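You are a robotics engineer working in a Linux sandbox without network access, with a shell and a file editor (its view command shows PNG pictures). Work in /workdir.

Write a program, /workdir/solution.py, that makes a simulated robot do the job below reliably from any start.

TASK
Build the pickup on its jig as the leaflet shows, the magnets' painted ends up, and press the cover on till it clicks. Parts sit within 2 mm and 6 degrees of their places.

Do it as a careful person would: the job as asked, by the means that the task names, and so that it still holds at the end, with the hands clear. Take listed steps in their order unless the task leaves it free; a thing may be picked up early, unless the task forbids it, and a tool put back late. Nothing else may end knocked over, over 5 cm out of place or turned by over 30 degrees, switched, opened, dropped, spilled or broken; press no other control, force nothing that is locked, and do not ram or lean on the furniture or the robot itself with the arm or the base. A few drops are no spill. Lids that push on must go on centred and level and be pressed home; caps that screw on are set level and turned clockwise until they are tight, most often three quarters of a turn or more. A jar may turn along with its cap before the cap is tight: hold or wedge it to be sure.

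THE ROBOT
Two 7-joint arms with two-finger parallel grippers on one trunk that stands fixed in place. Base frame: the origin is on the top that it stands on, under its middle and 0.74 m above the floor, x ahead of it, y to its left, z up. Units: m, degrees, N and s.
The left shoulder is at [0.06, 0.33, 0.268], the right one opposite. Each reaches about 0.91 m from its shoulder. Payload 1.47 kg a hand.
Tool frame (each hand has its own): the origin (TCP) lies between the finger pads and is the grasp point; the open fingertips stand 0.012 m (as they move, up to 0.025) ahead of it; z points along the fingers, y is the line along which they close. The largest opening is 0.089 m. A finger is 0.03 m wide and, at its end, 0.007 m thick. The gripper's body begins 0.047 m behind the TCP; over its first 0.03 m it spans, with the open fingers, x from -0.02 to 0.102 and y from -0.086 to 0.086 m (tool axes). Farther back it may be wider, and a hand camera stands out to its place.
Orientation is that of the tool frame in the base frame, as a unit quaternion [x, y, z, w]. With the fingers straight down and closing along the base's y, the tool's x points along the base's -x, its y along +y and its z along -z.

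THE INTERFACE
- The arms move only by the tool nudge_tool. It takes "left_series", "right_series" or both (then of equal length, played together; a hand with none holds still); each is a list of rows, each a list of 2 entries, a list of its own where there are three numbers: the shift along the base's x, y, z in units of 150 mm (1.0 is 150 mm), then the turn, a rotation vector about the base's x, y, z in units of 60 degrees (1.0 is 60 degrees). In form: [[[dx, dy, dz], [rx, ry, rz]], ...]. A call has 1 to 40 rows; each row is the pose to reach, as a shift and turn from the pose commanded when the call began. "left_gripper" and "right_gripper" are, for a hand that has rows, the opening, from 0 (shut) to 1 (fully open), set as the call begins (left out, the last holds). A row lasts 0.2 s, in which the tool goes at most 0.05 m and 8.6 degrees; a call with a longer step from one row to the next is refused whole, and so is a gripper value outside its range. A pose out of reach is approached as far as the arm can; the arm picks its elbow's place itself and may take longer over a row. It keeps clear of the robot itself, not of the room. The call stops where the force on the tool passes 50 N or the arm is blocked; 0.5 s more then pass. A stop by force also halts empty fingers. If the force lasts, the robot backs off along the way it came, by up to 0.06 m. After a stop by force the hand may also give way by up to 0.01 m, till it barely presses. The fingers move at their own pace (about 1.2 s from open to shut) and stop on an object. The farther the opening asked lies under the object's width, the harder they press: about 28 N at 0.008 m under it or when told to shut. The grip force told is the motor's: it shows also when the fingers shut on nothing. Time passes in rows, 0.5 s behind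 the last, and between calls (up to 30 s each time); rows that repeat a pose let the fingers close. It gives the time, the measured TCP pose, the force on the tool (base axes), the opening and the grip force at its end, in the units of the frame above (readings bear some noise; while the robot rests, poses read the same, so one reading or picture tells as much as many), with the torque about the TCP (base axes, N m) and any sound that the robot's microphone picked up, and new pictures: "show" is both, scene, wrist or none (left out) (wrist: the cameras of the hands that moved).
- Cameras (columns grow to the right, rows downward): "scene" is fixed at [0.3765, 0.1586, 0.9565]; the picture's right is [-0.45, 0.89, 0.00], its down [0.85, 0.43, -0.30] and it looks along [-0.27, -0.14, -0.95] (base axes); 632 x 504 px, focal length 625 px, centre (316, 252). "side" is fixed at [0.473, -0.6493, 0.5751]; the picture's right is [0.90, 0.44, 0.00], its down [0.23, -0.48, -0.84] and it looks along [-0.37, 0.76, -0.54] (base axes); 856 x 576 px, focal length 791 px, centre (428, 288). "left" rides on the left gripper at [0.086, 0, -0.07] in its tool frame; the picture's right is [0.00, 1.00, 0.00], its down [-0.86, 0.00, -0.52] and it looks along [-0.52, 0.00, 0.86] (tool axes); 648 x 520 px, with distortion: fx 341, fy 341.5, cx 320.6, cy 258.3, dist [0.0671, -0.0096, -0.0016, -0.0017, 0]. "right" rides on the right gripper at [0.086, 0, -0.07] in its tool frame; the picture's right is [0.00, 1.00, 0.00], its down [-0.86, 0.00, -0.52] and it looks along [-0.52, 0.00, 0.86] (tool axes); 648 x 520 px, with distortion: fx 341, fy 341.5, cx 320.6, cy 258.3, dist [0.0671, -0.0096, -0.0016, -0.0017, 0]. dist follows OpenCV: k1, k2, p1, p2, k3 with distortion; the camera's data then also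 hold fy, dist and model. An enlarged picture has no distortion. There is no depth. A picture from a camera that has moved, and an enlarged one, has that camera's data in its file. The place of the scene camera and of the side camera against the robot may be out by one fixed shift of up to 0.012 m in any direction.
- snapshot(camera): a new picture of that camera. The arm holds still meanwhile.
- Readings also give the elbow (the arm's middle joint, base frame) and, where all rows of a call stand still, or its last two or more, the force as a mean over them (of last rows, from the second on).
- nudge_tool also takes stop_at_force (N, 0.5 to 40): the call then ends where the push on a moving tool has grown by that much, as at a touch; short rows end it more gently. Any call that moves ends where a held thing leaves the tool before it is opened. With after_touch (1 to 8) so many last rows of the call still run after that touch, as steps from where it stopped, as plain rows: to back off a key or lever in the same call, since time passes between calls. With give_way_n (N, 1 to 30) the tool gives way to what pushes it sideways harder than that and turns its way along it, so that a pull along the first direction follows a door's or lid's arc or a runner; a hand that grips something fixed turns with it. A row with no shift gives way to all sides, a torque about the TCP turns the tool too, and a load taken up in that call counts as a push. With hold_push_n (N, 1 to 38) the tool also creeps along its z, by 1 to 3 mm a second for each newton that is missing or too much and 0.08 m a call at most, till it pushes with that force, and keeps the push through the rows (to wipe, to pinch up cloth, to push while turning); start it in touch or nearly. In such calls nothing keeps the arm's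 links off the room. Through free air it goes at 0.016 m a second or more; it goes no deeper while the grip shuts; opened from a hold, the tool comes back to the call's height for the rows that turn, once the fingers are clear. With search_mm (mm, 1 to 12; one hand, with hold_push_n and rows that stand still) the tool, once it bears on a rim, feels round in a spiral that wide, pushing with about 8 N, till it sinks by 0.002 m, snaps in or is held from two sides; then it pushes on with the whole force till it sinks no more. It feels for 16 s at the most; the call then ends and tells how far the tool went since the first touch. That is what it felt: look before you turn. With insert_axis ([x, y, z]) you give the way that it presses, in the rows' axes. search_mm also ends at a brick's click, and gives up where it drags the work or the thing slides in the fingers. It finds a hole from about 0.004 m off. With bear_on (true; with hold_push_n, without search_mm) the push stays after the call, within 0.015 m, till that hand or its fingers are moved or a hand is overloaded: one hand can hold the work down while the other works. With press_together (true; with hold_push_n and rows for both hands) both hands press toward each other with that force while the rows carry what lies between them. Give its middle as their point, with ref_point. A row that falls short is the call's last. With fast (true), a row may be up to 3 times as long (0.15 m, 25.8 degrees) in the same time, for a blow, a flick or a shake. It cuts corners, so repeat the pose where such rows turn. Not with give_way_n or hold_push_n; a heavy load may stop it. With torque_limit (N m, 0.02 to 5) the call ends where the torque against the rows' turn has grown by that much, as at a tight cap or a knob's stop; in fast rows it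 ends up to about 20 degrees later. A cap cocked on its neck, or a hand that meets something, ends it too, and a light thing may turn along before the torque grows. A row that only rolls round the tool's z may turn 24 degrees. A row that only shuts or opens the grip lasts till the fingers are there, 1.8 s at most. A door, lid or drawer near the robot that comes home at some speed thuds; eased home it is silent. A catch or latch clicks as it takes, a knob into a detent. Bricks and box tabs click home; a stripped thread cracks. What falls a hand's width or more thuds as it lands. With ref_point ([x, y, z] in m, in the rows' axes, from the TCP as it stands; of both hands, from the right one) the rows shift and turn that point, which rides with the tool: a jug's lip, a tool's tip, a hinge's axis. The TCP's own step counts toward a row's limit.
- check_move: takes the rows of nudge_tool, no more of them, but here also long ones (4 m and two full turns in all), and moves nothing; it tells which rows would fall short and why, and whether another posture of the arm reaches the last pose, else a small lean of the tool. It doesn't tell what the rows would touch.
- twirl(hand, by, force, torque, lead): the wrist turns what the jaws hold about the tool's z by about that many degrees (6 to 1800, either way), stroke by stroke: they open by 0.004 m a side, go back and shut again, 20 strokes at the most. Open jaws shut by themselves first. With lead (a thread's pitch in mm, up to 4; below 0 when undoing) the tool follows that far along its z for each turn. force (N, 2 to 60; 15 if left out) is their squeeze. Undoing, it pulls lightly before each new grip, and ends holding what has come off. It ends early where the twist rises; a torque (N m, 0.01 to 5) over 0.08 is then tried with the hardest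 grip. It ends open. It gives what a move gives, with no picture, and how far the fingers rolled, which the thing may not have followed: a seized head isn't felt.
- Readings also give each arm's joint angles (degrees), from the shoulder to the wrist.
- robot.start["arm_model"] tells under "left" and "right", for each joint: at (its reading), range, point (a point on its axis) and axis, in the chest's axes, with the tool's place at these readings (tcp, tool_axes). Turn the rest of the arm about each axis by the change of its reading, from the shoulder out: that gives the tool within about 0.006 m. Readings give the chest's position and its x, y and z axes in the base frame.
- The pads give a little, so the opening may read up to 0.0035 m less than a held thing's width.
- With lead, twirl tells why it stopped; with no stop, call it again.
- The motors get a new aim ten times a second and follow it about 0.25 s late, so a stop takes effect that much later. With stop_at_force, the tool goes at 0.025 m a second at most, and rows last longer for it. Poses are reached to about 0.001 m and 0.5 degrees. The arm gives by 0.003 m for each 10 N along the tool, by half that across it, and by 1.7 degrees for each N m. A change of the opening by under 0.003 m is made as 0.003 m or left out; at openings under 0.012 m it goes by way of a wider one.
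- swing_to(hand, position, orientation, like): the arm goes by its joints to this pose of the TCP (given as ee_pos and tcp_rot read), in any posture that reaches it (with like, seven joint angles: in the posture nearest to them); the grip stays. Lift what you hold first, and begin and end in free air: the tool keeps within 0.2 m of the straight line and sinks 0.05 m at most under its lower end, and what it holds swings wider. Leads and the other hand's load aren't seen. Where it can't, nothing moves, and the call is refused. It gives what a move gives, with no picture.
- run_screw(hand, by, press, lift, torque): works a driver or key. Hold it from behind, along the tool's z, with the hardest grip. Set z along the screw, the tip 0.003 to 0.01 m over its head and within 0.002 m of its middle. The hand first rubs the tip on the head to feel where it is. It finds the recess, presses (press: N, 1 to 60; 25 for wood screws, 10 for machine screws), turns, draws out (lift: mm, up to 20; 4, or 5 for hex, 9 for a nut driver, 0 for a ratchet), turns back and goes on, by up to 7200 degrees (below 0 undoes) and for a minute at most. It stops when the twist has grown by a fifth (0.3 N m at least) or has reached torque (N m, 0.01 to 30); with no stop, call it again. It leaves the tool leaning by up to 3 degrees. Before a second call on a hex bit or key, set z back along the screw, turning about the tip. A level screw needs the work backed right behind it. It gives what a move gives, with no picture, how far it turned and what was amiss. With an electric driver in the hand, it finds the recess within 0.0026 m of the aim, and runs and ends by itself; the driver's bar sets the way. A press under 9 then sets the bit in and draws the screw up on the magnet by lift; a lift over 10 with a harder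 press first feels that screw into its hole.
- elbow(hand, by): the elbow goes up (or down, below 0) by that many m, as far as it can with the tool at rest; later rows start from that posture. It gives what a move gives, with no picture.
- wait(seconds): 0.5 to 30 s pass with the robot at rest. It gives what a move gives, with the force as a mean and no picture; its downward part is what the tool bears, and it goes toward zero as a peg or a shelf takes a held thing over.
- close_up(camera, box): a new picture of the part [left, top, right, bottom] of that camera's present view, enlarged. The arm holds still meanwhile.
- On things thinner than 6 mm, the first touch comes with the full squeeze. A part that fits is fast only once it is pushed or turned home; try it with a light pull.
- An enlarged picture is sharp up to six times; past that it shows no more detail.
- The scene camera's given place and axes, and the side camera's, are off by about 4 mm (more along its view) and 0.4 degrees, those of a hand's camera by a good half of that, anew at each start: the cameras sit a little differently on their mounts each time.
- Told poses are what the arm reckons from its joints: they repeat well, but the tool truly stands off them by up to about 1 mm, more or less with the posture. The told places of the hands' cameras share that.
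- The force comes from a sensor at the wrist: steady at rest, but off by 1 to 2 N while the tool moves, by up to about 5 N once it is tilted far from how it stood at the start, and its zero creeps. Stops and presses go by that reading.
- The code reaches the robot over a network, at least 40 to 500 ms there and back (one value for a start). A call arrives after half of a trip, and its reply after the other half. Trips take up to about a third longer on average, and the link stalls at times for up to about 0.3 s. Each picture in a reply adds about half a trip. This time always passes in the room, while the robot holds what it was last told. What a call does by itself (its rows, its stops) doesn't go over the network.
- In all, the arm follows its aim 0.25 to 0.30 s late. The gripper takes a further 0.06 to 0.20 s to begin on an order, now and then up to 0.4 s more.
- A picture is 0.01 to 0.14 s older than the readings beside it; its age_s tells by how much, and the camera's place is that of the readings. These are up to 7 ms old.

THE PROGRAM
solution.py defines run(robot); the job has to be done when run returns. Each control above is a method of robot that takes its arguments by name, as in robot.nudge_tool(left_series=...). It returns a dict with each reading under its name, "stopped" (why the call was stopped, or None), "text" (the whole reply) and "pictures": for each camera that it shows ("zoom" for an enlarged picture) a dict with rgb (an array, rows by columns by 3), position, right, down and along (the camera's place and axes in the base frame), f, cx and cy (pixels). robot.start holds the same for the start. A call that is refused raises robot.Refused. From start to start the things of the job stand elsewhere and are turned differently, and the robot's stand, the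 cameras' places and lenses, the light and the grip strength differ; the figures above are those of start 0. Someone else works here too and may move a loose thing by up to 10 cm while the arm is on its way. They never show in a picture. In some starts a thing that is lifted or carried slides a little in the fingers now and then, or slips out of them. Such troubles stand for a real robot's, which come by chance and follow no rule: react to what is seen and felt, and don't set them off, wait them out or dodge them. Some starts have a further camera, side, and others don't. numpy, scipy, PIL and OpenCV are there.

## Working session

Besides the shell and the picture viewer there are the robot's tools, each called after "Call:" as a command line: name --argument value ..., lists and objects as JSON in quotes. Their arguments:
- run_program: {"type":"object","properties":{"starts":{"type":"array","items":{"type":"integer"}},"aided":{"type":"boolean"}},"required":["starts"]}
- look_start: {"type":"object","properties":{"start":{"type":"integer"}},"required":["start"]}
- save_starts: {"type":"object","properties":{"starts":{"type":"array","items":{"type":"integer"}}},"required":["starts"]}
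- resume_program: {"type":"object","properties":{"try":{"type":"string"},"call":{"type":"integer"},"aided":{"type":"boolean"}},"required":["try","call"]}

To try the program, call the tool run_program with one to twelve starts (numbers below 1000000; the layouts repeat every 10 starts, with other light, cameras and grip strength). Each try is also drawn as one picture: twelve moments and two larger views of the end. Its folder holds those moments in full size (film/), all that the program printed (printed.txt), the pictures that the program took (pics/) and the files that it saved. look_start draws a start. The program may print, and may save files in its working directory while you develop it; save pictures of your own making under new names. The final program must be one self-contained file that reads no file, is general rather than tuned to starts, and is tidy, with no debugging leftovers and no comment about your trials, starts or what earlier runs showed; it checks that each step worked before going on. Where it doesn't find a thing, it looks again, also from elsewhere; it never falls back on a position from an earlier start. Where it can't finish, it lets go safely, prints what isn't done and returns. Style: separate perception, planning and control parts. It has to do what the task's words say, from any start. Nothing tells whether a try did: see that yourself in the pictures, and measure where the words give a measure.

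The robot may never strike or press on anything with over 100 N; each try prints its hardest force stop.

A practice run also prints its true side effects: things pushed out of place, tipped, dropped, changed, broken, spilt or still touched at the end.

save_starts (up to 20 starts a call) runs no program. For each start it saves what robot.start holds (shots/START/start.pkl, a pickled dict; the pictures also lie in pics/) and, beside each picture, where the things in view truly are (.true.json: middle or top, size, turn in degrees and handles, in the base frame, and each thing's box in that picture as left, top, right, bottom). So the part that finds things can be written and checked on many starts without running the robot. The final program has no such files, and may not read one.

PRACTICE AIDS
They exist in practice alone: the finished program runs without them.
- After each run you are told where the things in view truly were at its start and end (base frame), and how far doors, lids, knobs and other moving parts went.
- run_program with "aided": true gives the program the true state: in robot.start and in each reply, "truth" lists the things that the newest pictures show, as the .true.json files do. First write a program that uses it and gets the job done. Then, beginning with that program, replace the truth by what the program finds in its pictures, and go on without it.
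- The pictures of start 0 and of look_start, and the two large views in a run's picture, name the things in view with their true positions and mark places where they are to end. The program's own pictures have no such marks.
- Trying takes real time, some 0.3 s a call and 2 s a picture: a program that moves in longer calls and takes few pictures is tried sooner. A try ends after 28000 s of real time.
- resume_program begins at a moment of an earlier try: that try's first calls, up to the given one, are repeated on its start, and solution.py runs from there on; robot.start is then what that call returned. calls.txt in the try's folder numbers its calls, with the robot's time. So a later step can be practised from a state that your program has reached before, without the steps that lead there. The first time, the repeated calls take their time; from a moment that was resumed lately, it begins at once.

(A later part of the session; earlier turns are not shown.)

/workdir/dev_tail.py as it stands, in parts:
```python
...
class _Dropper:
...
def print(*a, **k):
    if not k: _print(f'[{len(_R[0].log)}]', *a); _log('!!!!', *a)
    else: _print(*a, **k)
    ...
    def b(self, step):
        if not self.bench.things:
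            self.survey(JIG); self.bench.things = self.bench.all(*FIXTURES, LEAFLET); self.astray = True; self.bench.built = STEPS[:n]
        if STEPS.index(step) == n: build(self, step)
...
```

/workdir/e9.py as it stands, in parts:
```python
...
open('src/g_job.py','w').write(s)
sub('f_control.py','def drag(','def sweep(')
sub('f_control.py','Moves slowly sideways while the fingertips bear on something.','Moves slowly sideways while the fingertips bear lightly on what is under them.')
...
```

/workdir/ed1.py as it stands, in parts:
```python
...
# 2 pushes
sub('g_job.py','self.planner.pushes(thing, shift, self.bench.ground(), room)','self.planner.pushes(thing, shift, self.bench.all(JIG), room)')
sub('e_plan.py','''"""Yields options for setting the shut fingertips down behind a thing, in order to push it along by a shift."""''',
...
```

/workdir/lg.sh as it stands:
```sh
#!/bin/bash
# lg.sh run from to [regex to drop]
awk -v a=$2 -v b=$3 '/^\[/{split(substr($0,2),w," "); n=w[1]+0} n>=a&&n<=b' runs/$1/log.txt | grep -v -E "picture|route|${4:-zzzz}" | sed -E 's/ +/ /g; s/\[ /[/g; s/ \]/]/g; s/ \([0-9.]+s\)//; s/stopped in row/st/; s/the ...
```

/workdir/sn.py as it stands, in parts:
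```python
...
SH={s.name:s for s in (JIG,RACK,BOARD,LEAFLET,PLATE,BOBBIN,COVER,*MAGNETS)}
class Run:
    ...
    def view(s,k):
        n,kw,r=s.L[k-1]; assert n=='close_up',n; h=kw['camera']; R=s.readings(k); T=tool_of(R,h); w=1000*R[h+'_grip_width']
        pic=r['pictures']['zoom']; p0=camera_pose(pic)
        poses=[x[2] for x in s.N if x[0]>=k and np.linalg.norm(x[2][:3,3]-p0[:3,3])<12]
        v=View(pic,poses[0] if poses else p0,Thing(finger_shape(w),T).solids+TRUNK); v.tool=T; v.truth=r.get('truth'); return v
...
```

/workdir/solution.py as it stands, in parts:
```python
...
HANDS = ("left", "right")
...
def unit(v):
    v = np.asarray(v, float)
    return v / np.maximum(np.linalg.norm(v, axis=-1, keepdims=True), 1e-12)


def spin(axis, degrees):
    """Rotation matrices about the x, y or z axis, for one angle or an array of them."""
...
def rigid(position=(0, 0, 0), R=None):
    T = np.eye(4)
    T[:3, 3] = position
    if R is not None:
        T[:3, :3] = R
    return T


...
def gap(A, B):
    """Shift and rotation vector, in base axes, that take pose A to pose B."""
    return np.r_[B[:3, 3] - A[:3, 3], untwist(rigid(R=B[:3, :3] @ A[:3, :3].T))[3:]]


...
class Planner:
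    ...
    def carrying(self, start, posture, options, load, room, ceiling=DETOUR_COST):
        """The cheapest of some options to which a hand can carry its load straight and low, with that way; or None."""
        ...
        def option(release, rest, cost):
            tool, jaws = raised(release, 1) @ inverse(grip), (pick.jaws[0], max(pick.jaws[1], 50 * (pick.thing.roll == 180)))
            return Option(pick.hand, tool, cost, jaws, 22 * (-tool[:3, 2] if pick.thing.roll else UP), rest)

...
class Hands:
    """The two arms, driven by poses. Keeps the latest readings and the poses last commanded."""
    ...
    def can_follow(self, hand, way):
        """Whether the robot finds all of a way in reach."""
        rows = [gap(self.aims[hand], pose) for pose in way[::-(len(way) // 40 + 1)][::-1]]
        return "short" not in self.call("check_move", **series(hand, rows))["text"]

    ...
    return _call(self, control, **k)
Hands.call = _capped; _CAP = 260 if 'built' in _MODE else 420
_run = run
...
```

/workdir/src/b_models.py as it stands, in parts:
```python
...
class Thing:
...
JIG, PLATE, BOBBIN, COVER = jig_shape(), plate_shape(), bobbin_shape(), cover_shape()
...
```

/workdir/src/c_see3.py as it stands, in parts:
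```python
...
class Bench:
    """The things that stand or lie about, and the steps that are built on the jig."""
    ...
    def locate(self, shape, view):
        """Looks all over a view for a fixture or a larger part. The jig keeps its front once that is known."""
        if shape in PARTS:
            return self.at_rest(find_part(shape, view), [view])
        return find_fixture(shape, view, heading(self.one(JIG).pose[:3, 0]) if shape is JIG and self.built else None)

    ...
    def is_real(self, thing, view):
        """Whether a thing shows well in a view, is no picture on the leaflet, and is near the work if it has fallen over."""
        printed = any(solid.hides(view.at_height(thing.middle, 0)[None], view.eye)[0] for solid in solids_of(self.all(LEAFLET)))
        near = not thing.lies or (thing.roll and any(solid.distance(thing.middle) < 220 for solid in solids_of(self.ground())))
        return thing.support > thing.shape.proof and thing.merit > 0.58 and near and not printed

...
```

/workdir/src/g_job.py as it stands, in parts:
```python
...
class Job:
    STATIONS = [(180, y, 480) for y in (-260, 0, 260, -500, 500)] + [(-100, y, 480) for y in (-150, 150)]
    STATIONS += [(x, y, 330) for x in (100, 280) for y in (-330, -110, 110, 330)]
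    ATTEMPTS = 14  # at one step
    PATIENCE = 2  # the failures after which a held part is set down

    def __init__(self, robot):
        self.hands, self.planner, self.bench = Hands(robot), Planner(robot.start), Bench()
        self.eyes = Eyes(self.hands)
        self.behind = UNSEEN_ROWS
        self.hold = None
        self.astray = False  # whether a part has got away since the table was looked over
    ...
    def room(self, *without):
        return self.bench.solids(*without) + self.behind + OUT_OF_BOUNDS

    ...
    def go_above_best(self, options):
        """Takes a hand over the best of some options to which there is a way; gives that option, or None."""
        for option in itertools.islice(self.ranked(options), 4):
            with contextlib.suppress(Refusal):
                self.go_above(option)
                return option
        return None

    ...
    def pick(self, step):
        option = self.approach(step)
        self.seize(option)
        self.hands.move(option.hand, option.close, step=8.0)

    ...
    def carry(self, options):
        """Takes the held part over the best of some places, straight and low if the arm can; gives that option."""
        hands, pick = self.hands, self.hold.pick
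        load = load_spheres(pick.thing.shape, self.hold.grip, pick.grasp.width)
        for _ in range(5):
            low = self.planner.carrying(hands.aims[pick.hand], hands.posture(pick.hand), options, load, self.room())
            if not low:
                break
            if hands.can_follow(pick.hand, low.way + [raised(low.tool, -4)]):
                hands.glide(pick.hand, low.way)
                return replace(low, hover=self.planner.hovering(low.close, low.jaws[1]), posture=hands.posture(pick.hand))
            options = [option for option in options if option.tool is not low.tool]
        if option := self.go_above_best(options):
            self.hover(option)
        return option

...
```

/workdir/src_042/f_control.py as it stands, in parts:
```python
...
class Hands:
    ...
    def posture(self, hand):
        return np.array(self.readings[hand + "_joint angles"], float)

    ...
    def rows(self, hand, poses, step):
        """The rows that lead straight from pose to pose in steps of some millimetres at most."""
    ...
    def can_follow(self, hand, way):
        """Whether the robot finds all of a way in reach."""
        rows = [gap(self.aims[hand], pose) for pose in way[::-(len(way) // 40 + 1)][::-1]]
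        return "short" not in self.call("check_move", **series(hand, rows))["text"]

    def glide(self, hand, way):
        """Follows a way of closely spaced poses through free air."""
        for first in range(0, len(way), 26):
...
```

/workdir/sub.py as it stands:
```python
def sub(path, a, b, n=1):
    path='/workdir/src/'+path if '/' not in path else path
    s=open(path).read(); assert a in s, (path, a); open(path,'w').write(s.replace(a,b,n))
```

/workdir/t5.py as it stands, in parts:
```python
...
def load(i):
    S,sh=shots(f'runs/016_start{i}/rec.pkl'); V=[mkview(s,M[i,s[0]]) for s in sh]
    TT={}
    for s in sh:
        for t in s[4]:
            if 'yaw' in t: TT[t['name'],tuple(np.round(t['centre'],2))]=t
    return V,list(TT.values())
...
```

```bash
cd /workdir && ./lg.sh 053_start1 74 200 "^ +<(red|blue|jig|rack|cover|leaf|board|base)|swing|true_mount|review|explore|look_closer|slide_rack|clear_beside|follow_up|glide" | grep -E "measure|carry|plan_pick|!!!!|stop_at|bobbin" | cut -c1-160 | head -50
```

```text
[74 160] !!!! TOPPLED bobbin 90
 <bobbin [266.3 168.8 1.8] y138 t2.3 s0.69/1.00 err[-1.3 -0.1 1.3] tt0>
 <bobbin [264.9 169.1 1.1] y138 t2.0 s0.69/1.00 err[-2.1 0.1 0.4] tt0>
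[88 183] plan_pick <opt left c92 [266. 169.3 33.] lean2 yaw-42 g0 [116 42 -102 142 -131 -62 118]>
 <bobbin [267.7 169. 0.6] y138 t0.8 s0.64/1.00 err[0.4 -0.2 0.1] tt0>
[97 224] measure <bobbin [267.6 169.1 1.] y138 t0.0 s0.75/0.98 err[0.3 0.1 0.5] tt0>
[99 228] nudge l [267.4 169.4 33.1] w 26.1 F [-0.1 -0.5 0.2] [105 42 -85 149 -116 -48 106] stop_at_force=4 
[102 231] carry None
[104 232] carry <opt left c16 [297.3 169.4 33.1] lean0 yaw-42 g0 [102 44 -87 143 -120 -53 108]>
[106 237] nudge l [296.3 169.3 33.] w 16.0 F [-0.3 -0.3 0.6] [98 44 -81 144 -116 -50 105] stop_at_force=4 st 14 (left hand): touch
[108 239] !!!! bobbin: it had to be set down for another grasp
[108 239] plan_pick <opt left c70 [294.9 171.5 33.3] lean12 yaw138 g7 [153 35 -119 151 30 65 147]>
 <bobbin [296.6 169. 0.3] y138 t0.4 s0.74/1.00 err[0.3 -1. -0.2] tt0>
[123 267] measure <bobbin [296.1 169.3 0.9] y138 t0.0 s0.74/0.96 err[-0.2 -0.7 0.4] tt0>
[125 271] nudge l [293.4 171.5 34.1] w 26.1 F [0. -0.5 0.1] [133 28 -92 154 39 47 144] stop_at_force=4 
[128 274] carry None
[130 275] carry <opt left c12 [323.5 171.7 34.1] lean12 yaw138 g0 [130 28 -94 149 34 52 144]>
[132 279] nudge l [323.9 171.2 33.9] w 16.0 F [-0.1 -0.7 0.3] [121 27 -84 150 36 47 143] stop_at_force=4 st 14 (left hand): touch
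[134 282] !!!! bobbin: it had to be set down for another grasp
[134 282] plan_pick <opt left c44 [326.1 169.3 32.] lean0 yaw138 g0 [147 47 -116 154 48 62 131]>
 <bobbin [326.9 169.8 0.6] y138 t0.3 s0.83/1.00 err[0.6 -0.2 0.1] tt0>
[140 287] measure <bobbin [326.4 169.9 0.8] y138 t0.0 s0.77/0.98 err[0. -0.1 0.3] tt0>
[142 291] nudge l [326.7 169.7 33.1] w 26.1 F [-0.1 -0.4 0.] [135 23 -95 158 46 32 136] stop_at_force=4 
[145 294] carry None
[147 295] carry <opt left c13 [356.7 169.7 33.3] lean0 yaw138 g0 [133 24 -99 153 40 38 137]>
[149 299] nudge l [356.4 169.6 33.5] w 16.0 F [-0.2 -0.4 1.] [121 20 -86 154 41 31 136] stop_at_force=4 st 13 (left hand): touch
[151 302] !!!! bobbin: it had to be set down for another grasp
[151 302] plan_pick <opt left c41 [356.4 169.9 32.] lean0 yaw138 g0 [146 33 -117 150 37 53 137]>
 <bobbin [356.3 169.6 0.6] y138 t0.4 s0.78/1.00 err[-0. -0.4 0.1] tt0>
[157 307] measure <bobbin [355.9 169.6 1.3] y138 t0.0 s0.82/0.97 err[-0.4 -0.4 0.8] tt0>
[159 310] nudge l [355.6 169.7 33.3] w 26.1 F [-0.2 -0.3 -0.1] [122 19 -86 154 40 31 138] stop_at_force=4 
[162 313] carry None
[164 314] carry <opt left c12 [385.7 169.8 32.9] lean0 yaw138 g0 [120 19 -90 149 34 36 139]>
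[166 318] nudge l [385.3 169.8 33.] w 16.0 F [-0.2 -0.2 0.7] [107 19 -75 149 38 31 136] stop_at_force=4 st 14 (left hand): touch
[168 321] !!!! bobbin: it had to be set down for another grasp
[168 321] plan_pick <opt left c43 [385.9 169.6 32.] lean0 yaw138 g0 [128 44 -105 144 50 61 126]>
 <bobbin [386.2 169.3 0.4] y138 t0.4 s0.77/1.00 err[-0.1 -0.7 -0.1] tt0>
[175 327] measure <bobbin [385.8 169.3 0.4] y138 t0.0 s0.75/0.97 err[-0.5 -0.7 -0.1] tt0>
[177 331] nudge l [386. 169.4 32.6] w 26.1 F [-0.3 -0.4 0.] [114 43 -82 146 63 49 120] stop_at_force=4 
[180 334] carry None
[182 335] carry <opt left c17 [416. 169.1 33.1] lean0 yaw138 g0 [110 43 -85 141 58 53 120]>
[184 340] nudge l [416. 169.3 32.9] w 16.0 F [0.1 -0.2 0.3] [106 43 -78 140 62 50 118] stop_at_force=4 st 14 (left hand): touch
[186 342] !!!! bobbin: it had to be set down for another grasp
[186 342] plan_pick <opt left c55 [418.5 166.9 33.3] lean12 yaw-42 g7 [98 -41 -76 148 -55 45 20]>
 <bobbin [416.1 169.3 0.7] y138 t0.9 s0.66/1.00 err[-0.1 0.2 0.2] tt0>
[197 357] measure <bobbin [416.7 169.2 1.3] y138 t0.0 s0.69/0.96 err[0.4 0.1 0.8] tt0>
[199 360] nudge l [419.3 166.5 34.9] w 26.1 F [-0.2 -0.3 -0.2] [120 -29 -107 149 -65 24 27] stop_at_force=4 
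```

```bash
cd /workdir && grep -A3 -E "^\[(101|127|144|161|179) " runs/053_start1/log.txt | grep -E "SHORT|carry|route|REFUS" | cut -c1-260 | head -12; python3 - <<'E'
import pickle
S,L=pickle.load(open('/workdir/runs/053_start1/rec.pkl','rb'))
for k in (102,145): print(k,L[k-1][0],len(L[k-1][1]['left_series']),L[k-1][2]['text'][:400])
E
./lg.sh 053_start1 199 206 "^ +<" | cut -c1-150; grep -l "check SHORT" runs/042_*/log.txt runs/036_*/log.txt | wc -l;  grep -h "check SHORT" runs/042_*/log.txt runs/036_*/log.txt runs/045_*/log.txt | sed -E 's/^\[[^]]*\] +check SHORT//' | cut -c1-175 | head -14
```

```text
[102   231]    check SHORT uld fall short: row 16, 17, 18, 19, 20 (row 16: the arm would meet the robot's body; short by 0.009 m and 163.0 degrees; another posture of the arm reaches the last pose)
[102   231] carry None (0.2s)
[128   274]    check SHORT ould fall short: row 16, 17, 18, 19, 20 (row 16: the arm would meet the robot's body; short by 0.01 m and 169.0 degrees; another posture of the arm reaches the last pose)
[128   274] carry None (0.1s)
[145   294]    check SHORT uld fall short: row 16, 17, 18, 19, 20 (row 16: the arm would meet the robot's body; short by 0.012 m and 170.0 degrees; another posture of the arm reaches the last pose)
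[145   294] carry None (0.1s)
[162   313]    check SHORT uld fall short: row 16, 17, 18, 19, 20 (row 16: the arm would meet the robot's body; short by 0.012 m and 168.0 degrees; another posture of the arm reaches the last pose)
[162   313] carry None (0.1s)
[180   334]    check SHORT uld fall short: row 16, 17, 18, 19, 20 (row 16: the arm would meet the robot's body; short by 0.012 m and 168.0 degrees; another posture of the arm reaches the last pose)
[180   334] carry None (0.1s)
102 check_move 20 left hand would fall short: row 16, 17, 18, 19, 20 (row 16: the arm would meet the robot's body; short by 0.009 m and 163.0 degrees; another posture of the arm reaches the last pose)
145 check_move 20 left hand would fall short: row 16, 17, 18, 19, 20 (row 16: the arm would meet the robot's body; short by 0.012 m and 170.0 degrees; another posture of the arm reaches the last pose)
[199 360] nudge l [419.3 166.5 34.9] w 26.1 F [-0.2 -0.3 -0.2] [120 -29 -107 149 -65 24 27] stop_at_force=4 
[200 362] nudge l [419.2 166.6 34.5] w 16.0 F [0. -0.3 0.] [120 -29 -107 149 -65 24 27] 
[201 363] nudge l [419.1 166.8 56.5] w 16.0 F [-0.2 -0.3 -0.7] [111 -30 -97 149 -59 28 22] 
[203 369] nudge l [195.4 -48.8 69.7] w 16.0 F [-0.1 -0.3 -0.5] [117 11 -43 135 -3 44 132] 
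[204 371] nudge l [167.5 -166.3 77.4] w 16.0 F [-0.4 -0.3 -0.3] [111 32 -37 105 18 62 156] 
[204 371] glide None 35 drift [-1 0 1 0 -1 0 1]
[204 371] carry <opt left c25 [168.2 -165.9 66.2] lean12 yaw90 g0 [111 32 -37 105 18 62 156]>
[205 371] sight_assembly [166.2 -169.4 1.] <jig [166.3 -170. 0.] y-90 t0.0 s0.78/0.39 err[-0.7 0. -1.] tt0>
[206 373] nudge l [166.4 -166.3 76.] w 16.0 F [-0.1 -0.3 -0.5] [111 32 -37 105 18 62 156] 
4
 , 21, 22, 23, 24, 25, 26, 27, 28 (row 17: joint 7 at its end (1 is at the shoulder); short by 0.003 m and 128.0 degrees; another posture of the arm reaches the last pose)
 left hand would fall short: row 28, 29 (row 28: the arm would meet the robot's body; short by 0.004 m and 3.0 degrees; another posture of the arm reaches the last pose)
 , 21, 22, 23, 24, 25, 26, 27, 28 (row 17: joint 7 at its end (1 is at the shoulder); short by 0.003 m and 128.0 degrees; another posture of the arm reaches the last pose)
  body; short by 0.005 m and 4.0 degrees; no clear posture reaches the last pose from here; it does with the tool turned by [11.0, -11.0, 0.0] degrees about the base axes)
 , 21, 22, 23, 24, 25, 26, 27, 28 (row 16: joint 7 at its end (1 is at the shoulder); short by 0.002 m and 136.0 degrees; another posture of the arm reaches the last pose)
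 , 21, 22, 23, 24, 25, 26, 27, 28 (row 17: joint 7 at its end (1 is at the shoulder); short by 0.003 m and 128.0 degrees; another posture of the arm reaches the last pose)
```

```bash
cd /workdir && python3 - <<'E'
from sub import sub
sub('f_control.py','''        rows = [gap(self.aims[hand], pose) for pose in way[::-(len(way) // 40 + 1)][::-1]]
''','''        rows = [gap(self.aims[hand], pose) for pose in way[::-(len(way) // 40 + 1)][::-1]]
        for before, row in zip(rows, rows[1:]):
            if np.linalg.norm(row[3:] - before[3:]) > 180:  # the turn goes on past a half turn
                row[3:] -= 360 * unit(row[3:])
''')
sub('g_job.py','''        for _ in range(5):
            low = self.planner.carrying(hands.aims[pick.hand], hands.posture(pick.hand), options, load, self.room())
''','''        untried = options
        for _ in range(5):
            low = self.planner.carrying(hands.aims[pick.hand], hands.posture(pick.hand), untried, load, self.room())
''')
sub('g_job.py','''            options = [option for option in options if option.tool is not low.tool]
        if option := self.go_above_best(options):''','''            untried = [option for option in untried if option.tool is not low.tool]
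        if option := self.go_above_best(untried or options):''')
E
sed -n 143,146p runs/053_start1/calls.txt | tr '\n' ';'; sed -n 134,135p runs/053_start1/calls.txt | tr '\n' ';'; grep -c DROP runs/053_start1/log.txt; sh mk.sh 0 shortbuilt1; sed -i 's/ATTEMPTS = 14/ATTEMPTS = 3/; s/_CAP = 260/_CAP = 110/' solution.py
```

```text
143 293.6 s nudge_tool;144 293.7 s check_move;145 293.9 s check_move;146 295.1 s nudge_tool;134 283.7 s nudge_tool;135 284.7 s nudge_tool;0
```

Call:
resume_program --try "053_start1" --call 134 --aided true

```text
start 1: the program ran to its end; ended at 428 s after 65 calls; force stops 0; side effects: none; picture: runs/054_start1/film.png
truly, at the start (base frame, m): copper base plate middle [0.116, 0.02, 0.018], turned -88.0 degrees; wound bobbin middle [0.18, 0.022, 0.017], turned -88.0 degrees; blue-tipped pole magnet middle [0.103, -0.237, 0.01], turned -164.0 degrees; blue-tipped pole magnet middle [0.208, -0.401, 0.01], turned 106.0 degrees; red-tipped pole magnet middle [0.177, -0.344, 0.021], turned 90.0 degrees; red-tipped pole magnet middle [0.144, -0.406, 0.011], turned 37.0 degrees; blue-tipped pole magnet middle [0.215, -0.369, 0.01], turned -91.0 degrees; blue-tipped pole magnet middle [0.134, -0.431, 0.01], turned -4.0 degrees; pickup cover middle [0.24, 0.025, 0.016], turned -88.0 degrees; pickup leaflet middle [0.477, -0.176, 0.133], turned -76.0 degrees; red plug middle [0.219, -0.8, 0.006], turned 90.0 degrees; red patch lead middle [0.24, -0.717, 0.003]; red plug middle [0.259, -0.8, 0.006], turned 86.0 degrees; blue plug middle [0.301, -0.8, 0.006], turned 125.0 degrees; blue patch lead middle [0.321, -0.716, 0.003]; blue plug middle [0.341, -0.8, 0.006], turned 87.0 degrees
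truly, at the end (base frame, m): copper base plate middle [0.163, -0.17, 0.028], turned -90.0 degrees; wound bobbin middle [0.163, -0.17, 0.037], turned -90.0 degrees; blue-tipped pole magnet middle [0.103, -0.237, 0.01], turned -164.0 degrees; blue-tipped pole magnet middle [0.208, -0.401, 0.01], turned 106.0 degrees; red-tipped pole magnet middle [0.177, -0.344, 0.021], turned 90.0 degrees; red-tipped pole magnet middle [0.144, -0.406, 0.011], turned 37.0 degrees; blue-tipped pole magnet middle [0.215, -0.369, 0.01], turned -91.0 degrees; blue-tipped pole magnet middle [0.134, -0.431, 0.01], turned -4.0 degrees; pickup cover middle [0.241, 0.025, 0.016], turned -88.0 degrees
truly, parts that move: shipping box right back ear turns from 90 (shut) to 0 (open) degrees: 0 at the start, 0 to 0 on the way, 0 at the end; shipping box right lid wing turns from 90 (shut) to 0 (open) degrees: 0 at the start, 0 to 0 on the way, 0 at the end; shipping box right side turns from 90 (shut) to 0 (open) degrees: 0 at the start, 0 to 0 on the way, 0 at the end; shipping box back wall turns from 90 (shut) to 0 (open) degrees: -0 at the start, -0 to -0 on the way, -0 at the end; shipping box lid turns from 90 (shut) to 0 (open) degrees: -0 at the start, -0 to -0 on the way, -0 at the end; shipping box lid flap turns from 90 (shut) to 0 (open) degrees: 0 at the start, 0 to 0 on the way, 0 at the end
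[62] real 258 cpu 58 sim 427.9
```

```bash
cd /workdir && grep -E "SHORT|glide|carry|plan_pick" runs/054_start1/log.txt | cut -c1-170; python3 - <<'E'
import pickle,numpy as np
S,L=pickle.load(open('/workdir/runs/054_start1/rec.pkl','rb'))
for n,kw,r in L:
    if n=='check_move': rows=np.array(list(kw.values())[0]); print(len(rows),np.abs(rows[:,1]).max()*60,r['text'][:120])
E
cat src/c_see.py | sed -n 1,119p; cat src/d_arm.py
```

```text
[ 35   368] plan_pick <opt left c35 [325.5 169.5  32.6] lean1 yaw-42 g0 [ 77 -30 -48 155 -28  50  11]> (1.1s)
[ 48   412] glide None 25 drift [-1  0  1  0 -1  0  0]
[ 48   412] carry <opt left c15 [ 167.5 -169.2   64.9] lean0 yaw90 g0 [104  22 -27 118  14  43 158]> (0.1s)
26 132.3180152381428 every row is in reach


# ======================================================================================
# Perception: pictures, and finding a shape in them
# ======================================================================================

def camera_pose(picture):
    axes = np.column_stack([picture["right"], picture["down"], picture["along"]])
    return rigid(1000 * np.array(picture["position"]), Rotation.from_matrix(axes).as_matrix())


class View:
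    """An undistorted picture, the pose of its camera and the solids that block its sight."""

    def __init__(self, picture, pose, blinds=()):
        self.pose, self.eye, self.blinds = pose, pose[:3, 3], list(blinds)
        self.focal, self.centre = picture["f"], np.array([picture["cx"], picture["cy"]]) - 0.5
        self.image = cv2.GaussianBlur(np.log(picture["rgb"].astype(np.float32) + 12), (0, 0), 0.8)
        self.size = np.array(self.image.shape[1::-1])

    def project(self, points):
        p = (points - self.eye) @ self.pose[:3, :3]
        return self.centre + self.focal * p[..., :2] / np.maximum(p[..., 2:], 1.0)

    def scale(self, point):
        """Pixels to a millimetre at a point."""
        return self.focal / max((point - self.eye) @ self.pose[:3, 2], 1.0)

    def at_height(self, points, z):
        """Where the lines of sight through the points reach a height."""
        rays = points - self.eye
        return self.eye + rays * (z - self.eye[2]) / rays[..., 2:]

    def footprint(self, z):
        """Where the picture's corners fall on a level plane, or a far point for those that don't."""
        rays = unit(np.c_[rectangle(*self.size, *(self.size / 2 - self.centre)), np.full(4, self.focal)]) @ self.pose[:3, :3].T
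        return self.eye + rays * (z - self.eye[2]) / np.minimum(rays[:, 2:], -0.2)

    def aim(self, z):
        return self.at_height(carried(self.pose, np.r_[self.size / 2 - self.centre, self.focal]), z)

    def colours(self, pixels, blur=0.0):
        image = cv2.GaussianBlur(self.image, (0, 0), blur) if blur > 0.5 else self.image
        return cv2.remap(image, pixels.astype(np.float32), None, cv2.INTER_LINEAR, borderMode=cv2.BORDER_REPLICATE)

    def frames(self, points):
        pixels = self.project(points)
        return np.all((pixels > 3) & (pixels < self.size - 4), -1)

    def shows(self, points, solids=()):
        seen = self.frames(points)
        for solid in self.blinds:
            seen &= ~solid.hides(points, self.eye, 0.2)
        for solid in solids:
            seen &= ~solid.hides(points, self.eye)
        return seen


def facing_edges(edges, eye, solids=()):
    """The edge samples that show from a point, with tangents that have the thing on their left."""
    left, right = ((edges[:, k] * (eye - edges[:, 0])).sum(1) > 0 for k in (2, 3))
    edges = edges.copy()
    edges[right, 1] *= -1
    edges = edges[left != right]
    for solid in solids:
        edges = edges[~solid.hides(edges[:, 0], eye)]
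    return edges


def find_edges(view, edges, reach):
    """Looks across each edge sample, so many pixels either way, for the likeliest step in colour.

    Gives the pixels found, the directions searched, how far each step can be trusted, and whether its tone is right.
    """
    pixels = view.project(edges[:, 0])
    along = unit(view.project(edges[:, 0] + 0.1 * edges[:, 1]) - pixels)
    inward = along[:, ::-1] * [1, -1]
    steps = np.arange(-np.ceil(reach) - 2, np.ceil(reach) + 2.5)
    lines = pixels[:, None] + steps[:, None] * inward[:, None]
    profile = np.mean([view.colours(lines + k * along[:, None]) for k in (-1.5, 0, 1.5)], 0)
    change = profile[:, 2:] - profile[:, :-2]
    plain, toned = np.linalg.norm(change, axis=2), np.einsum("nsc,ntc->nst", change, edges[:, 4:]).max(2)
    toned = np.where(edges[:, 4].any(1)[:, None], toned, 0.7 * plain)
    strength = np.maximum(toned, 0) + 0.3 * plain
    before, peak, after = strength[:, :-2], strength[:, 1:-1], strength[:, 2:]
    merit = np.sqrt(peak) * ((peak >= before) & (peak >= after)) * np.exp(-0.7 * (steps[2:-2] / reach) ** 2)
    best = np.arange(len(edges)), merit.argmax(1)
    fraction = 0.5 * (before - after)[best] / np.minimum((before - 2 * peak + after)[best], -1e-6)
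    offsets = steps[2:-2][best[1]] + np.clip(fraction, -0.5, 0.5)
    trust = np.clip(peak[best] / 0.04 - 0.5, 0, 1) * (merit[best] > 0)
    return pixels + offsets[:, None] * inward, inward, trust, toned[:, 1:-1][best] > 0


class Match:
    """A thing's edges paired with the steps in colour that the views show within some millimetres of them."""

    def __init__(self, thing, views, reach, others=()):
        edges, self.pairs, trust, in_tone, facing = thing.edges, [], [[]], [[]], 0
        for view in views:
            shown = facing_edges(edges, view.eye, thing.blinds)
            facing += len(shown)
            shown = shown[view.shows(shown[:, 0], others)]
            if len(shown):
                scale = view.scale(thing.middle)
                pixels, inward, trusted, toned = find_edges(view, shown, max(2.0, reach * scale))
                self.pairs.append((view, carried(inverse(thing.pose), shown[:, 0]), pixels, inward / (1 + scale / 4)))
                trust.append(trusted)
                in_tone.append(toned)
        self.trust, self.in_tone = np.concatenate(trust), np.concatenate(in_tone)
        self.sight = len(self.trust) / max(facing, 1)

    def misses(self, pose):
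        """How far each edge is off at a pose, in units of a pixel and a quarter of a millimetre."""
        return np.concatenate([[]] + [((view.project(carried(pose, points)) - pixels) * inward).sum(1)
                                      for view, points, pixels, inward in self.pairs])

    def support(self, pose, tolerance=0.6):
        borne_out = self.trust * (0.4 + 0.6 * self.in_tone) * (np.abs(self.misses(pose)) < tolerance)
        return float(borne_out.sum() / max(len(borne_out), 1) * min(self.sight / 0.25, 1))


# ======================================================================================
# Planning: the robot's shape and reach
# ======================================================================================

def beads(start, end, radius, spacing=28.0):
    """Spheres (x, y, z, radius) strung from one point to another."""
    count = int(np.ceil(np.linalg.norm(np.subtract(end, start)) / spacing)) + 1
    return np.c_[np.linspace(start, end, count), np.full(count, float(radius))]


@cache
def hand_spheres(opening):
    """The gripper without its fingertips, with the camera, in the tool frame."""
    w = opening / 2
    parts = [beads((0, 0, -150), (0, 0, -120), 40), beads((40, 0, -112), (88, 0, -82), 11, 15),
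             beads((99, -4, -78), (99, 4, -78), 21), beads((-42, -13, -107), (-42, 13, -107), 17),
             beads((-42, -13, -92), (-42, 13, -92), 17)]
    for s in (-1, 1):
        parts += [beads((0, 20 * s, -110), (0, 26 * s, -72), 31),
                  beads((0, 48 * s, -66), (0, (w + 24) * s, tip_reach(opening) - 58), 17, 18),
                  beads((0, (w + 9) * s, tip_reach(opening) - 42), (0, (w + 4) * s, tip_reach(opening) - 28), 12, 14)]
    return np.vstack(parts)


@cache
def guard_spheres(opening):
    """The room that the robot's control keeps between a hand and the arms' columns, in the tool frame."""
    jaws = [[(0, s * (42.6 + 0.3 * opening), -47, 36.5), (0, s * (0.45 * opening - 2.6), 9.7, 43.8)] for s in (-1, 1)]
    return np.array([(97, 0, -75, 32), (-28, 0, -87, 52), *jaws[0], *jaws[1]])


LOAD_SPHERE = np.array([0.0, 0, 10, 45])


class Arm:
    """Kinematics of one arm. Postures are arrays of seven joint angles, singly or in stacks."""

    UPPER = np.array([52.5, 0.0, 293.0])
    FORE = np.array([-77.5, 0.0, 342.5])
    WRIST_TO_TCP = np.array([-76.0, 0.0, 246.8])
    FLIP = np.diag([-1.0, -1.0, 1.0])
    LINKS = ((0, (0, 0, -240), (0, 0, -20), 46), (1, (0, -5, 0), (0, 30, 0), 51),
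             (2, (0, 78, 0), (0, 74, 107), 49), (2, (0, 45, 122), (0, 0, 132), 47), (2, (0, 0, 160), (0, 0, 200), 45),
             (3, (15, 0, 230), (52, 0, 293), 47), (4, (0, -72, 0), (-70, -72, 95), 46),
             (4, (-77, -40, 110), (-77, 0, 100), 45), (4, (-77, 0, 130), (-77, 0, 190), 43),
             (5, (0, -20, -130), (0, -58, -90), 38), (5, (0, -60, -60), (0, -50, 0), 40),
             (6, (0, 25, 0), (-76, 0, 0), 44), (6, (-76, 0, 25), (-76, 0, 80), 41))
    COLUMN = np.array([(16, 0, 64, 47), (-23, -6, 67, 54), (-9, 2, 127, 42), (11, -4, 139, 43), (-4, 3, 188, 50), (0, 0, 250, 53)])

    def __init__(self, start, hand):
        model = start["arm_model"][hand]
        chest = np.array(start["chest axes"]).T
        self.shoulder = 1000 * (chest @ model["point"][0] + start["chest position"])
        self.side = float(np.sign(model["axis"][0][2]))
        self.signs = np.array([self.side, 1.0] * 3 + [self.side])
        self.limits = np.array(model["range"])
        strings = [(link, beads(a, b, r) * [1, self.side, 1, 1]) for link, a, b, r in self.LINKS]
        self.link_of = np.concatenate([np.full(len(s), link) for link, s in strings])
        self.link_spheres = np.vstack([s for _, s in strings])
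        self.column = self.COLUMN * [1, -np.sign(self.shoulder[1]), 1, 1] + np.r_[self.shoulder[:2], 0, 0]

    def frames(self, postures):
        """Rotations and origins of the foot, the six links and the tool."""
        q = np.atleast_2d(postures) * self.signs
        R = [np.tile(np.eye(3), (len(q), 1, 1))]
        for i, axis in enumerate("zyzyzyz"):
            R.append(R[-1] @ spin(axis, q[:, i]))
        R[7] = R[7] @ self.FLIP
        shoulder = np.tile(self.shoulder, (len(q), 1))
        elbow = shoulder + R[3] @ self.UPPER
        wrist = elbow + R[4] @ self.FORE
        origins = [shoulder] * 4 + [elbow, wrist, wrist, wrist + R[6] @ self.WRIST_TO_TCP]
        return np.stack(R, 1), np.stack(origins, 1)

    def tool(self, posture):
        R, origins = self.frames(posture)
        return rigid(origins[0, 7], R[0, 7])

    def on_tool(self, postures, points):
        R, origins = self.frames(postures)
        return origins[:, 7, None] + points @ R[:, 7].transpose(0, 2, 1)

    def spheres(self, postures, opening, loaded=False):
        """Centres, radii and link numbers of the spheres that enclose the arm, the hand (7) and, if asked, its load."""
        hand = np.vstack([hand_spheres(opening)] + [LOAD_SPHERE] * loaded)
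        local = np.vstack([self.link_spheres, hand])
        link = np.r_[self.link_of, np.full(len(hand), 7)]
        R, origins = self.frames(postures)
        return origins[:, link] + np.einsum("nsij,sj->nsi", R[:, link], local[:, :3]), local[:, 3], link

    def margin(self, postures):
        """How far the nearest joint is from the end of its range."""
        return np.minimum(postures - self.limits[:, 0], self.limits[:, 1] - postures).min(-1)

    def postures(self, T, step=4.0):
        """All postures within range that reach a tool pose, for evenly spaced angles of the last joint."""
        q7 = np.arange(self.limits[6, 0] + 1, self.limits[6, 1], step)
        R6 = T[:3, :3] @ self.FLIP @ spin("z", -q7)
        reach = T[:3, 3] - R6 @ self.WRIST_TO_TCP - self.shoulder
        a, b = np.linalg.norm(self.UPPER), np.linalg.norm(self.FORE)
        cosine = ((reach ** 2).sum(1) - a * a - b * b) / (2 * a * b)
        q4 = angle_between(self.UPPER, self.FORE) + np.degrees(np.arccos(np.clip(cosine, -1, 1)))
        in_forearm = spin("y", -q4) @ self.UPPER + self.FORE
        pitch_axis = R6[:, :, 1]
        across = reach - (reach * pitch_axis).sum(1, keepdims=True) * pitch_axis
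        share = in_forearm[:, 2] / np.maximum(np.linalg.norm(across, axis=1), 1e-9)
        ok = (np.abs(cosine) < 1) & (np.abs(share) < 1)
        found = []
        for wrist_way, shoulder_way in itertools.product((1, -1), repeat=2):
            rest = wrist_way * np.sqrt(np.maximum(1 - share ** 2, 0))
            z = share[:, None] * unit(across) + rest[:, None] * np.cross(pitch_axis, unit(across))
            x = unit((reach - in_forearm[:, 2:] * z) * np.sign(in_forearm[:, :1]))
            R4 = np.stack([x, np.cross(z, x), z], 2)
            S, W, s = R4 @ spin("y", -q4), R4.transpose(0, 2, 1) @ R6, shoulder_way
            angles = np.degrees([np.arctan2(s * S[:, 1, 2], s * S[:, 0, 2]), s * np.arccos(np.clip(S[:, 2, 2], -1, 1)),
                                 np.arctan2(s * S[:, 2, 1], -s * S[:, 2, 0]), np.radians(q4),
                                 np.arctan2(-W[:, 0, 1], W[:, 1, 1]), np.arctan2(-W[:, 2, 0], W[:, 2, 2]),
                                 np.radians(q7)])
            found.append(angles.T[ok] * self.signs)
        found = np.vstack(found)
        return found[self.margin(found) > 0]

    def follow(self, posture, T):
        """The posture that the arm drifts into on a straight move to a tool pose, or None if it cannot."""
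        q = np.array(posture, float)
        for _ in range(60):
            R, origins = (a[0] for a in self.frames(q))
            error = gap(rigid(origins[7], R[7]), T)
            size = max(np.linalg.norm(error[:3]) / 15, np.linalg.norm(error[3:]) / 6)
            if size < 0.01:
                return q
            axes = np.array([R[i + 1][:, 1 if i % 2 else 2] for i in range(7)]) * self.signs[:, None]
            J = np.vstack([np.radians(np.cross(axes, origins[7] - origins[1:])).T, axes.T])
            q = q + J.T @ np.linalg.solve(J @ J.T + 1e-3 * np.eye(6), error / max(size, 1))
            if self.margin(q) < 0:
                return None
        return None
```

```bash
cd /workdir && cat src/*.py > final.py && python3 - <<'E'
import ast,re,collections
src=open('/workdir/final.py').read(); t=ast.parse(src)
defs=[]
for n in ast.walk(t):
    if isinstance(n,(ast.FunctionDef,ast.ClassDef)): defs.append(n.name)
    if isinstance(n,ast.Name) and isinstance(n.ctx,ast.Store): defs.append(n.id)
    if isinstance(n,ast.Attribute) and isinstance(n.ctx,ast.Store): defs.append(n.attr)
    if isinstance(n,ast.alias): defs.append(n.asname or n.name)
used={n.id for n in ast.walk(t) if isinstance(n,ast.Name) and isinstance(n.ctx,ast.Load)}|{n.attr for n in ast.walk(t) if isinstance(n,ast.Attribute) and isinstance(n.ctx,ast.Load)}
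print('unused',sorted(set(defs)-used))
for f in ast.walk(t):
    if isinstance(f,ast.FunctionDef):
        loads={n.id for n in ast.walk(f) if isinstance(n,ast.Name) and isinstance(n.ctx,ast.Load)}
        st={n.id for n in ast.walk(f) if isinstance(n,ast.Name) and isinstance(n.ctx,ast.Store)}|{a.arg for a in f.args.args}
        u=st-loads-{'_','self'}
        if u: print(f.name,u)
L=src.split('\n'); print(len(L),[(w,sum(len(l)>w for l in L)) for w in (110,120,125,130,135,140,150)])
E
cat src/*.py > solution.py; cat >> solution.py <<'E'
def run(robot):
    st = dict(robot.start); st.update(robot.wait(seconds=0.5))
    class R: start = st; Refused = robot.Refused; check_move = robot.check_move
    h = Hands(R); h.call = lambda c, **k: (lambda r: (print(np.array(list(k.values())[0])[-1, 1] * 60, r['text'][:150]), r)[1])(robot.check_move(**k))
    for hand in HANDS:
        T = h.aims[hand]; print(hand, h.posture(hand))
        for total in (250, -250):
            h.can_follow(hand, [rigid(T[:3, 3], spin('z', a) @ T[:3, :3]) for a in np.linspace(0, total, 43)])
E
```

```text
unused ['_', '__init__']
2366 [(110, 172), (120, 65), (125, 35), (130, 21), (135, 11), (140, 4), (150, 0)]
```

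Call:
resume_program --try "054_start1" --call 1

```text
start 1: the program ran to its end; ended at 3 s after 5 calls; force stops 0; side effects: none; picture: runs/055_start1/film.png
truly, at the start (base frame, m): copper base plate middle [0.116, 0.02, 0.018], turned -88.0 degrees; wound bobbin middle [0.18, 0.022, 0.017], turned -88.0 degrees; blue-tipped pole magnet middle [0.103, -0.237, 0.01], turned -164.0 degrees; blue-tipped pole magnet middle [0.208, -0.401, 0.01], turned 106.0 degrees; red-tipped pole magnet middle [0.177, -0.344, 0.021], turned 90.0 degrees; red-tipped pole magnet middle [0.144, -0.406, 0.011], turned 37.0 degrees; blue-tipped pole magnet middle [0.215, -0.369, 0.01], turned -91.0 degrees; blue-tipped pole magnet middle [0.134, -0.431, 0.01], turned -4.0 degrees; pickup cover middle [0.24, 0.025, 0.016], turned -88.0 degrees; pickup leaflet middle [0.477, -0.176, 0.133], turned -76.0 degrees; red plug middle [0.219, -0.8, 0.006], turned 90.0 degrees; red patch lead middle [0.24, -0.717, 0.003]; red plug middle [0.259, -0.8, 0.006], turned 86.0 degrees; blue plug middle [0.301, -0.8, 0.006], turned 125.0 degrees; blue patch lead middle [0.321, -0.716, 0.003]; blue plug middle [0.341, -0.8, 0.006], turned 87.0 degrees
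truly, at the end (base frame, m): copper base plate middle [0.116, 0.02, 0.018], turned -88.0 degrees; wound bobbin middle [0.18, 0.022, 0.017], turned -88.0 degrees; blue-tipped pole magnet middle [0.103, -0.237, 0.01], turned -164.0 degrees; blue-tipped pole magnet middle [0.208, -0.401, 0.01], turned 106.0 degrees; red-tipped pole magnet middle [0.177, -0.344, 0.021], turned 90.0 degrees; red-tipped pole magnet middle [0.144, -0.406, 0.011], turned 37.0 degrees; blue-tipped pole magnet middle [0.215, -0.369, 0.01], turned -91.0 degrees; blue-tipped pole magnet middle [0.134, -0.431, 0.01], turned -4.0 degrees; pickup cover middle [0.24, 0.025, 0.016], turned -88.0 degrees; red plug middle [0.219, -0.8, 0.006], turned 90.0 degrees; red patch lead middle [0.24, -0.717, 0.003]; red plug middle [0.259, -0.8, 0.006], turned 86.0 degrees; pickup leaflet middle [0.477, -0.176, 0.133], turned -76.0 degrees; blue plug middle [0.301, -0.8, 0.006], turned 125.0 degrees; blue patch lead middle [0.321, -0.716, 0.003]; blue plug middle [0.341, -0.8, 0.006], turned 87.0 degrees
left [  44.8    5.7    4.6   85.1   -0.4   89.3 -130.6]
[ 1.62134495e-17 -6.24577022e-19  2.50000000e+02] every row is in reach
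[-1.62134495e-17 -6.24577022e-19 -2.50000000e+02] left hand would fall short: row 9, 10, 11, 12, 13, 14, 15, 16, 17, 18, 19, 20, 21, 22 (row 9: joint 7 at its end (1 is at the shoulder); short by 0.0 
right [-85.2 -14.5  -3.2 126.3  -0.8  68.2  92. ]
[  0.   0. 250.] every row is in reach
[   0.    0. -250.] right hand would fall short: row 12, 13, 14, 15, 16, 17, 18, 19, 20, 21, 22 (row 12: joint 1, 7 at its end (1 is at the shoulder); short by 0.003 m an
```

```bash
cd /workdir && cat > t67.py <<'E'
exec(open('sn.py').read().split("if __name__")[0])
cv2.setNumThreads(1)
for s in sys.argv[1:]:
    R=Run(f'042_start{s}'); ks=[k for k,(n,kw,r) in enumerate(R.L,1) if n=='close_up' and k<30]
    last=[y for y in R.N if y[1]=='review'][2]; B=Bench(); B.things=[Thing(SH[m],q) for m,q in last[3] if m in('jig','rack','board','leaflet')]; out=[]
    real={m:q[:3,3] for m,q in last[3]}
    for k in ks:
        v=R.view(k)
        if v.eye[2]<400: continue
        for shape in (BOBBIN,COVER):
            f=B.locate(shape,v)
            if B.is_real(f,v):
                d=np.linalg.norm((f.middle-real[shape.name])[:2])
                out.append(f'{shape.name[:3]}{f.merit:.2f}'+(f'[roll {f.roll} d{d:.0f}]' if f.roll or d>15 else ''))
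    print(s,*out,flush=True)
E
export OMP_NUM_THREADS=1 OPENBLAS_NUM_THREADS=1; (timeout 500 python3 t67.py 52 53 54 55 56 57 > o1.txt 2>&1 &) ; timeout 500 python3 t67.py 58 59 60 61 62 63 > o2.txt 2>&1; sleep 15; cat o1.txt o2.txt
```

```text
52 cov0.72 bob0.76 cov0.98 bob0.93 cov0.97 bob0.79 cov0.97
53 bob0.74 cov0.99 bob0.69 cov0.99 bob0.69 cov0.94
54 bob0.84 cov0.98 bob0.72 cov0.81 cov0.79
55 bob0.88 cov0.87 bob0.76 cov0.83 bob0.63
56 bob0.73 cov0.96 bob0.88 cov0.92 cov0.85
57 bob0.77 cov0.99 bob0.92 cov0.96 bob0.75 cov0.95
58 cov0.82 cov0.76 bob0.91 cov0.89 bob0.71 cov0.90
59 cov0.87 bob0.90 cov0.98 bob0.78 cov1.00 bob0.62 cov0.89
60 cov1.00 bob0.81 cov0.99 bob0.75 cov0.99 bob0.79 cov0.99
61 bob0.85 cov0.86 cov0.70 bob0.68 cov0.76
62 cov0.74 bob0.66 cov0.94 bob0.93 cov0.97 bob0.71 cov0.98
63 bob0.81 cov0.99 bob0.82 cov0.99 bob0.63 cov0.91
```

```bash
cd /workdir && cp -r src src_055 && cat > wrap.py <<'E'
import ast,glob,io,tokenize
W=120
def once(src,skip):
    lines=src.split('\n'); stack=[]; cands={}; prev=None
    for t in tokenize.generate_tokens(io.StringIO(src).readline):
        r,c=t.start
        if t.type in (tokenize.NL,tokenize.COMMENT): continue
        if stack and prev and prev.end[0]==r and prev.end[1]<c and not any(b[2] for b in stack):
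            kind={'for':0,'if':1,'else':2,'or':2,'and':3,'+':4,'-':4}.get(t.string, 2 if prev.string==',' else None)
            if prev.string==',' and t.string=='-': kind=2
            if kind is not None and not(prev.string==',' and stack[-1][3]): cands.setdefault(r,[]).append((len(stack),kind,c,stack[-1][1]))
        if t.string=='for' and stack: stack[-1][3]=True
        if t.string=='in' and stack: stack[-1][3]=False
        if t.type==tokenize.OP and t.string in '([{': stack.append([r,c+1,False,False])
        elif t.type==tokenize.OP and t.string in ')]}': stack.pop()
        elif tokenize.tok_name[t.type]=='FSTRING_START': stack.append([r,c,True,False])
        elif tokenize.tok_name[t.type]=='FSTRING_END': stack.pop()
        prev=t
    for i,l in enumerate(lines):
        if len(l)>W and l not in skip:
            ok=[x for x in cands.get(i+1,[]) if len(l[:x[2]].rstrip())<=W and x[3]+len(l[x[2]:])<=W]
            if not ok: skip.add(l); continue
            d,k,c,ind=min(ok,key=lambda x:(x[0],x[1],abs(x[2]-100)))
            lines[i:i+1]=[l[:c].rstrip(),' '*ind+l[c:]]; return '\n'.join(lines),True
    return src,False
for f in sorted(glob.glob('src/*.py')):
    s=s0=open(f).read(); skip=set(); go=True
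    while go: s,go=once(s,skip)
    assert ast.dump(ast.parse(s))==ast.dump(ast.parse(s0)); open(f,'w').write(s)
    for l in skip: print(f[4:9],l)
E
python3 wrap.py; diff -r src_055 src | grep '^>' | cut -c2- | sed -E 's/^ {30,}/…  /' | awk 'NR%2==0' | head -70
```

```text
b_mod     """The grasp that brings a point of the thing to a spot of the pads, offset from their middle, inset from their end."""
c_see     """How well each of some outlines, given as rows of (point, tangent), fits the steps of a tone all over a plan view."""
c_see     spread: how far it may be from where it is believed to be, along and about its own axes, which meet at the height pivot.
c_see     """The poses near a level part's in which it best matches a view if it is propped up, and rolled by one of some angles."""
c_see     """Yields (pose, spread) for the ways a magnet could stand, lie or lean in the rack with its cap on a line of sight."""
c_see         """Whether a thing shows well in a view, is no picture on the leaflet, and is near the work if it has fallen over."""
e_pla         """An option with the pose and the posture in which the arm hovers above it; None if it can't go down from there."""
g_job             print(f"Stopped: {trouble}. Not done: {', '.join(step.name for step in STEPS if step not in self.bench.built)}.")
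g_job         """Brings the fingertips close over the best of some spots to press on; gives that option and the pose to command."""
              "heel": (wall, 0 * wall)}[kind]
             for depth in (5, 3)]
             for lean in (0, -15, 15, -30)]
                   axes_from((0, -1, 0), (facing, 0, 0)) @ spin("y", -lean),
             for lean in (0, 15 * end * facing)]
…  (5.5, -11, 40))]
…  for turn in (90, -90) for skew in (0, -10, 10, -20, 20)]
              rim(rectangle(128.4, 79.6), 17.6, BRIGHT, 4, "foot"),
                    cost=50 + abs(x) + leaning_cost(lean), sink=5)
                       flanks(coil, np.arange(3.5, 12), RED),
                  np.vstack(edges),
…  for s in (-1, 1)]
               for x in POLE_X] + [rim(rounded(68.7, 17.2, 6.6)[::-1], 0, BRIGHT, 1.5, "foot")]
                   15 * np.sign(lean),
              ((7, 13.1, -10.8), (7, 9.5, -10.8))]
                           np.full(4, self.focal)]) @ self.pose[:3, :3].T
…  -1) * (np.linalg.norm(plan.points - middle, axis=2) < 16).ravel()
             for i in np.argsort(-scores.max(1))[:count]]
…  for shift in shifts])
…  - contrast[top] / 2)].mean(0)
                default=0.0)
               for eye, spot in rays]
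                           for solid in solids_of(ground) if solid.distance(view.at_height(spot, solid.top)) < 40}:
                      for axis in spin("z", range(0, 360, 2))[..., 0]),
                       for solid in solids_of(self.all(LEAFLET)))
…  and any(solid.distance(thing.middle) < 220 for solid in solids_of(self.ground())))
                           [max(self.all(shape) + [found], key=lambda thing: thing.merit - 0.1 * thing.lies)])
                  for magnet in self.magnets(shape, self.spots(shape, view), [view]) if magnet.support > 0.3]
                         key=lambda thing: thing.support + 0.03 * (thing is found))
                      1.0, others + magnets)
                     key=lambda part: part.support - 0.01 * abs(gap(seat, part.pose)[2]))
                        (-4, 3, 188, 50), (0, 0, 250, 53)])
                      for t in np.linspace(0, 1, count)])
                 for end in (1, -1) for pitch in (66, 74)]
…  for pose in turned for tip, cost in tips]
…  radii[link <= k - 3])
                  + 0.05 * shortfall(wrist, 25) ** 2
                     for pose in [option.tool, *np.linspace(option.close, hover, 4)])
…  room) + 30 * self.refusals_near(option.hand, postures)
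                          for failed in self.shunned if failed.hand == option.hand)
                            + 40 * self.failures_like(option)
…  10)
                    *(solid.distance(points).min() - 80 for solid in TRUNK),
…  max(pick.jaws[1], 50 * (pick.thing.roll == 180)))
…  (30, 60, 90, 130, 170), range(0, 360, 30)):
…  for lean in (-15, 15, -30, 30, -42, 42)]
                          offset).tool
…  for solid in filter(is_tall, room)],
…  0.7 * np.abs([start, goal] - refused).max(1).min())
                            for line in reply["text"].splitlines())
                       - option.posture).max() < 25 and np.linalg.norm(way[:2]) < 25 and np.linalg.norm(way[3:]) < 20
…  step.caught), UP * (self.bench.clear_lift(step) - step.caught)
                 for turn in step.shape.turns]
…  min(cost, worth_while - option.cost + 15))
…  posture=hands.posture(pick.hand))
…  self.eyes.mounts, 30)):
```

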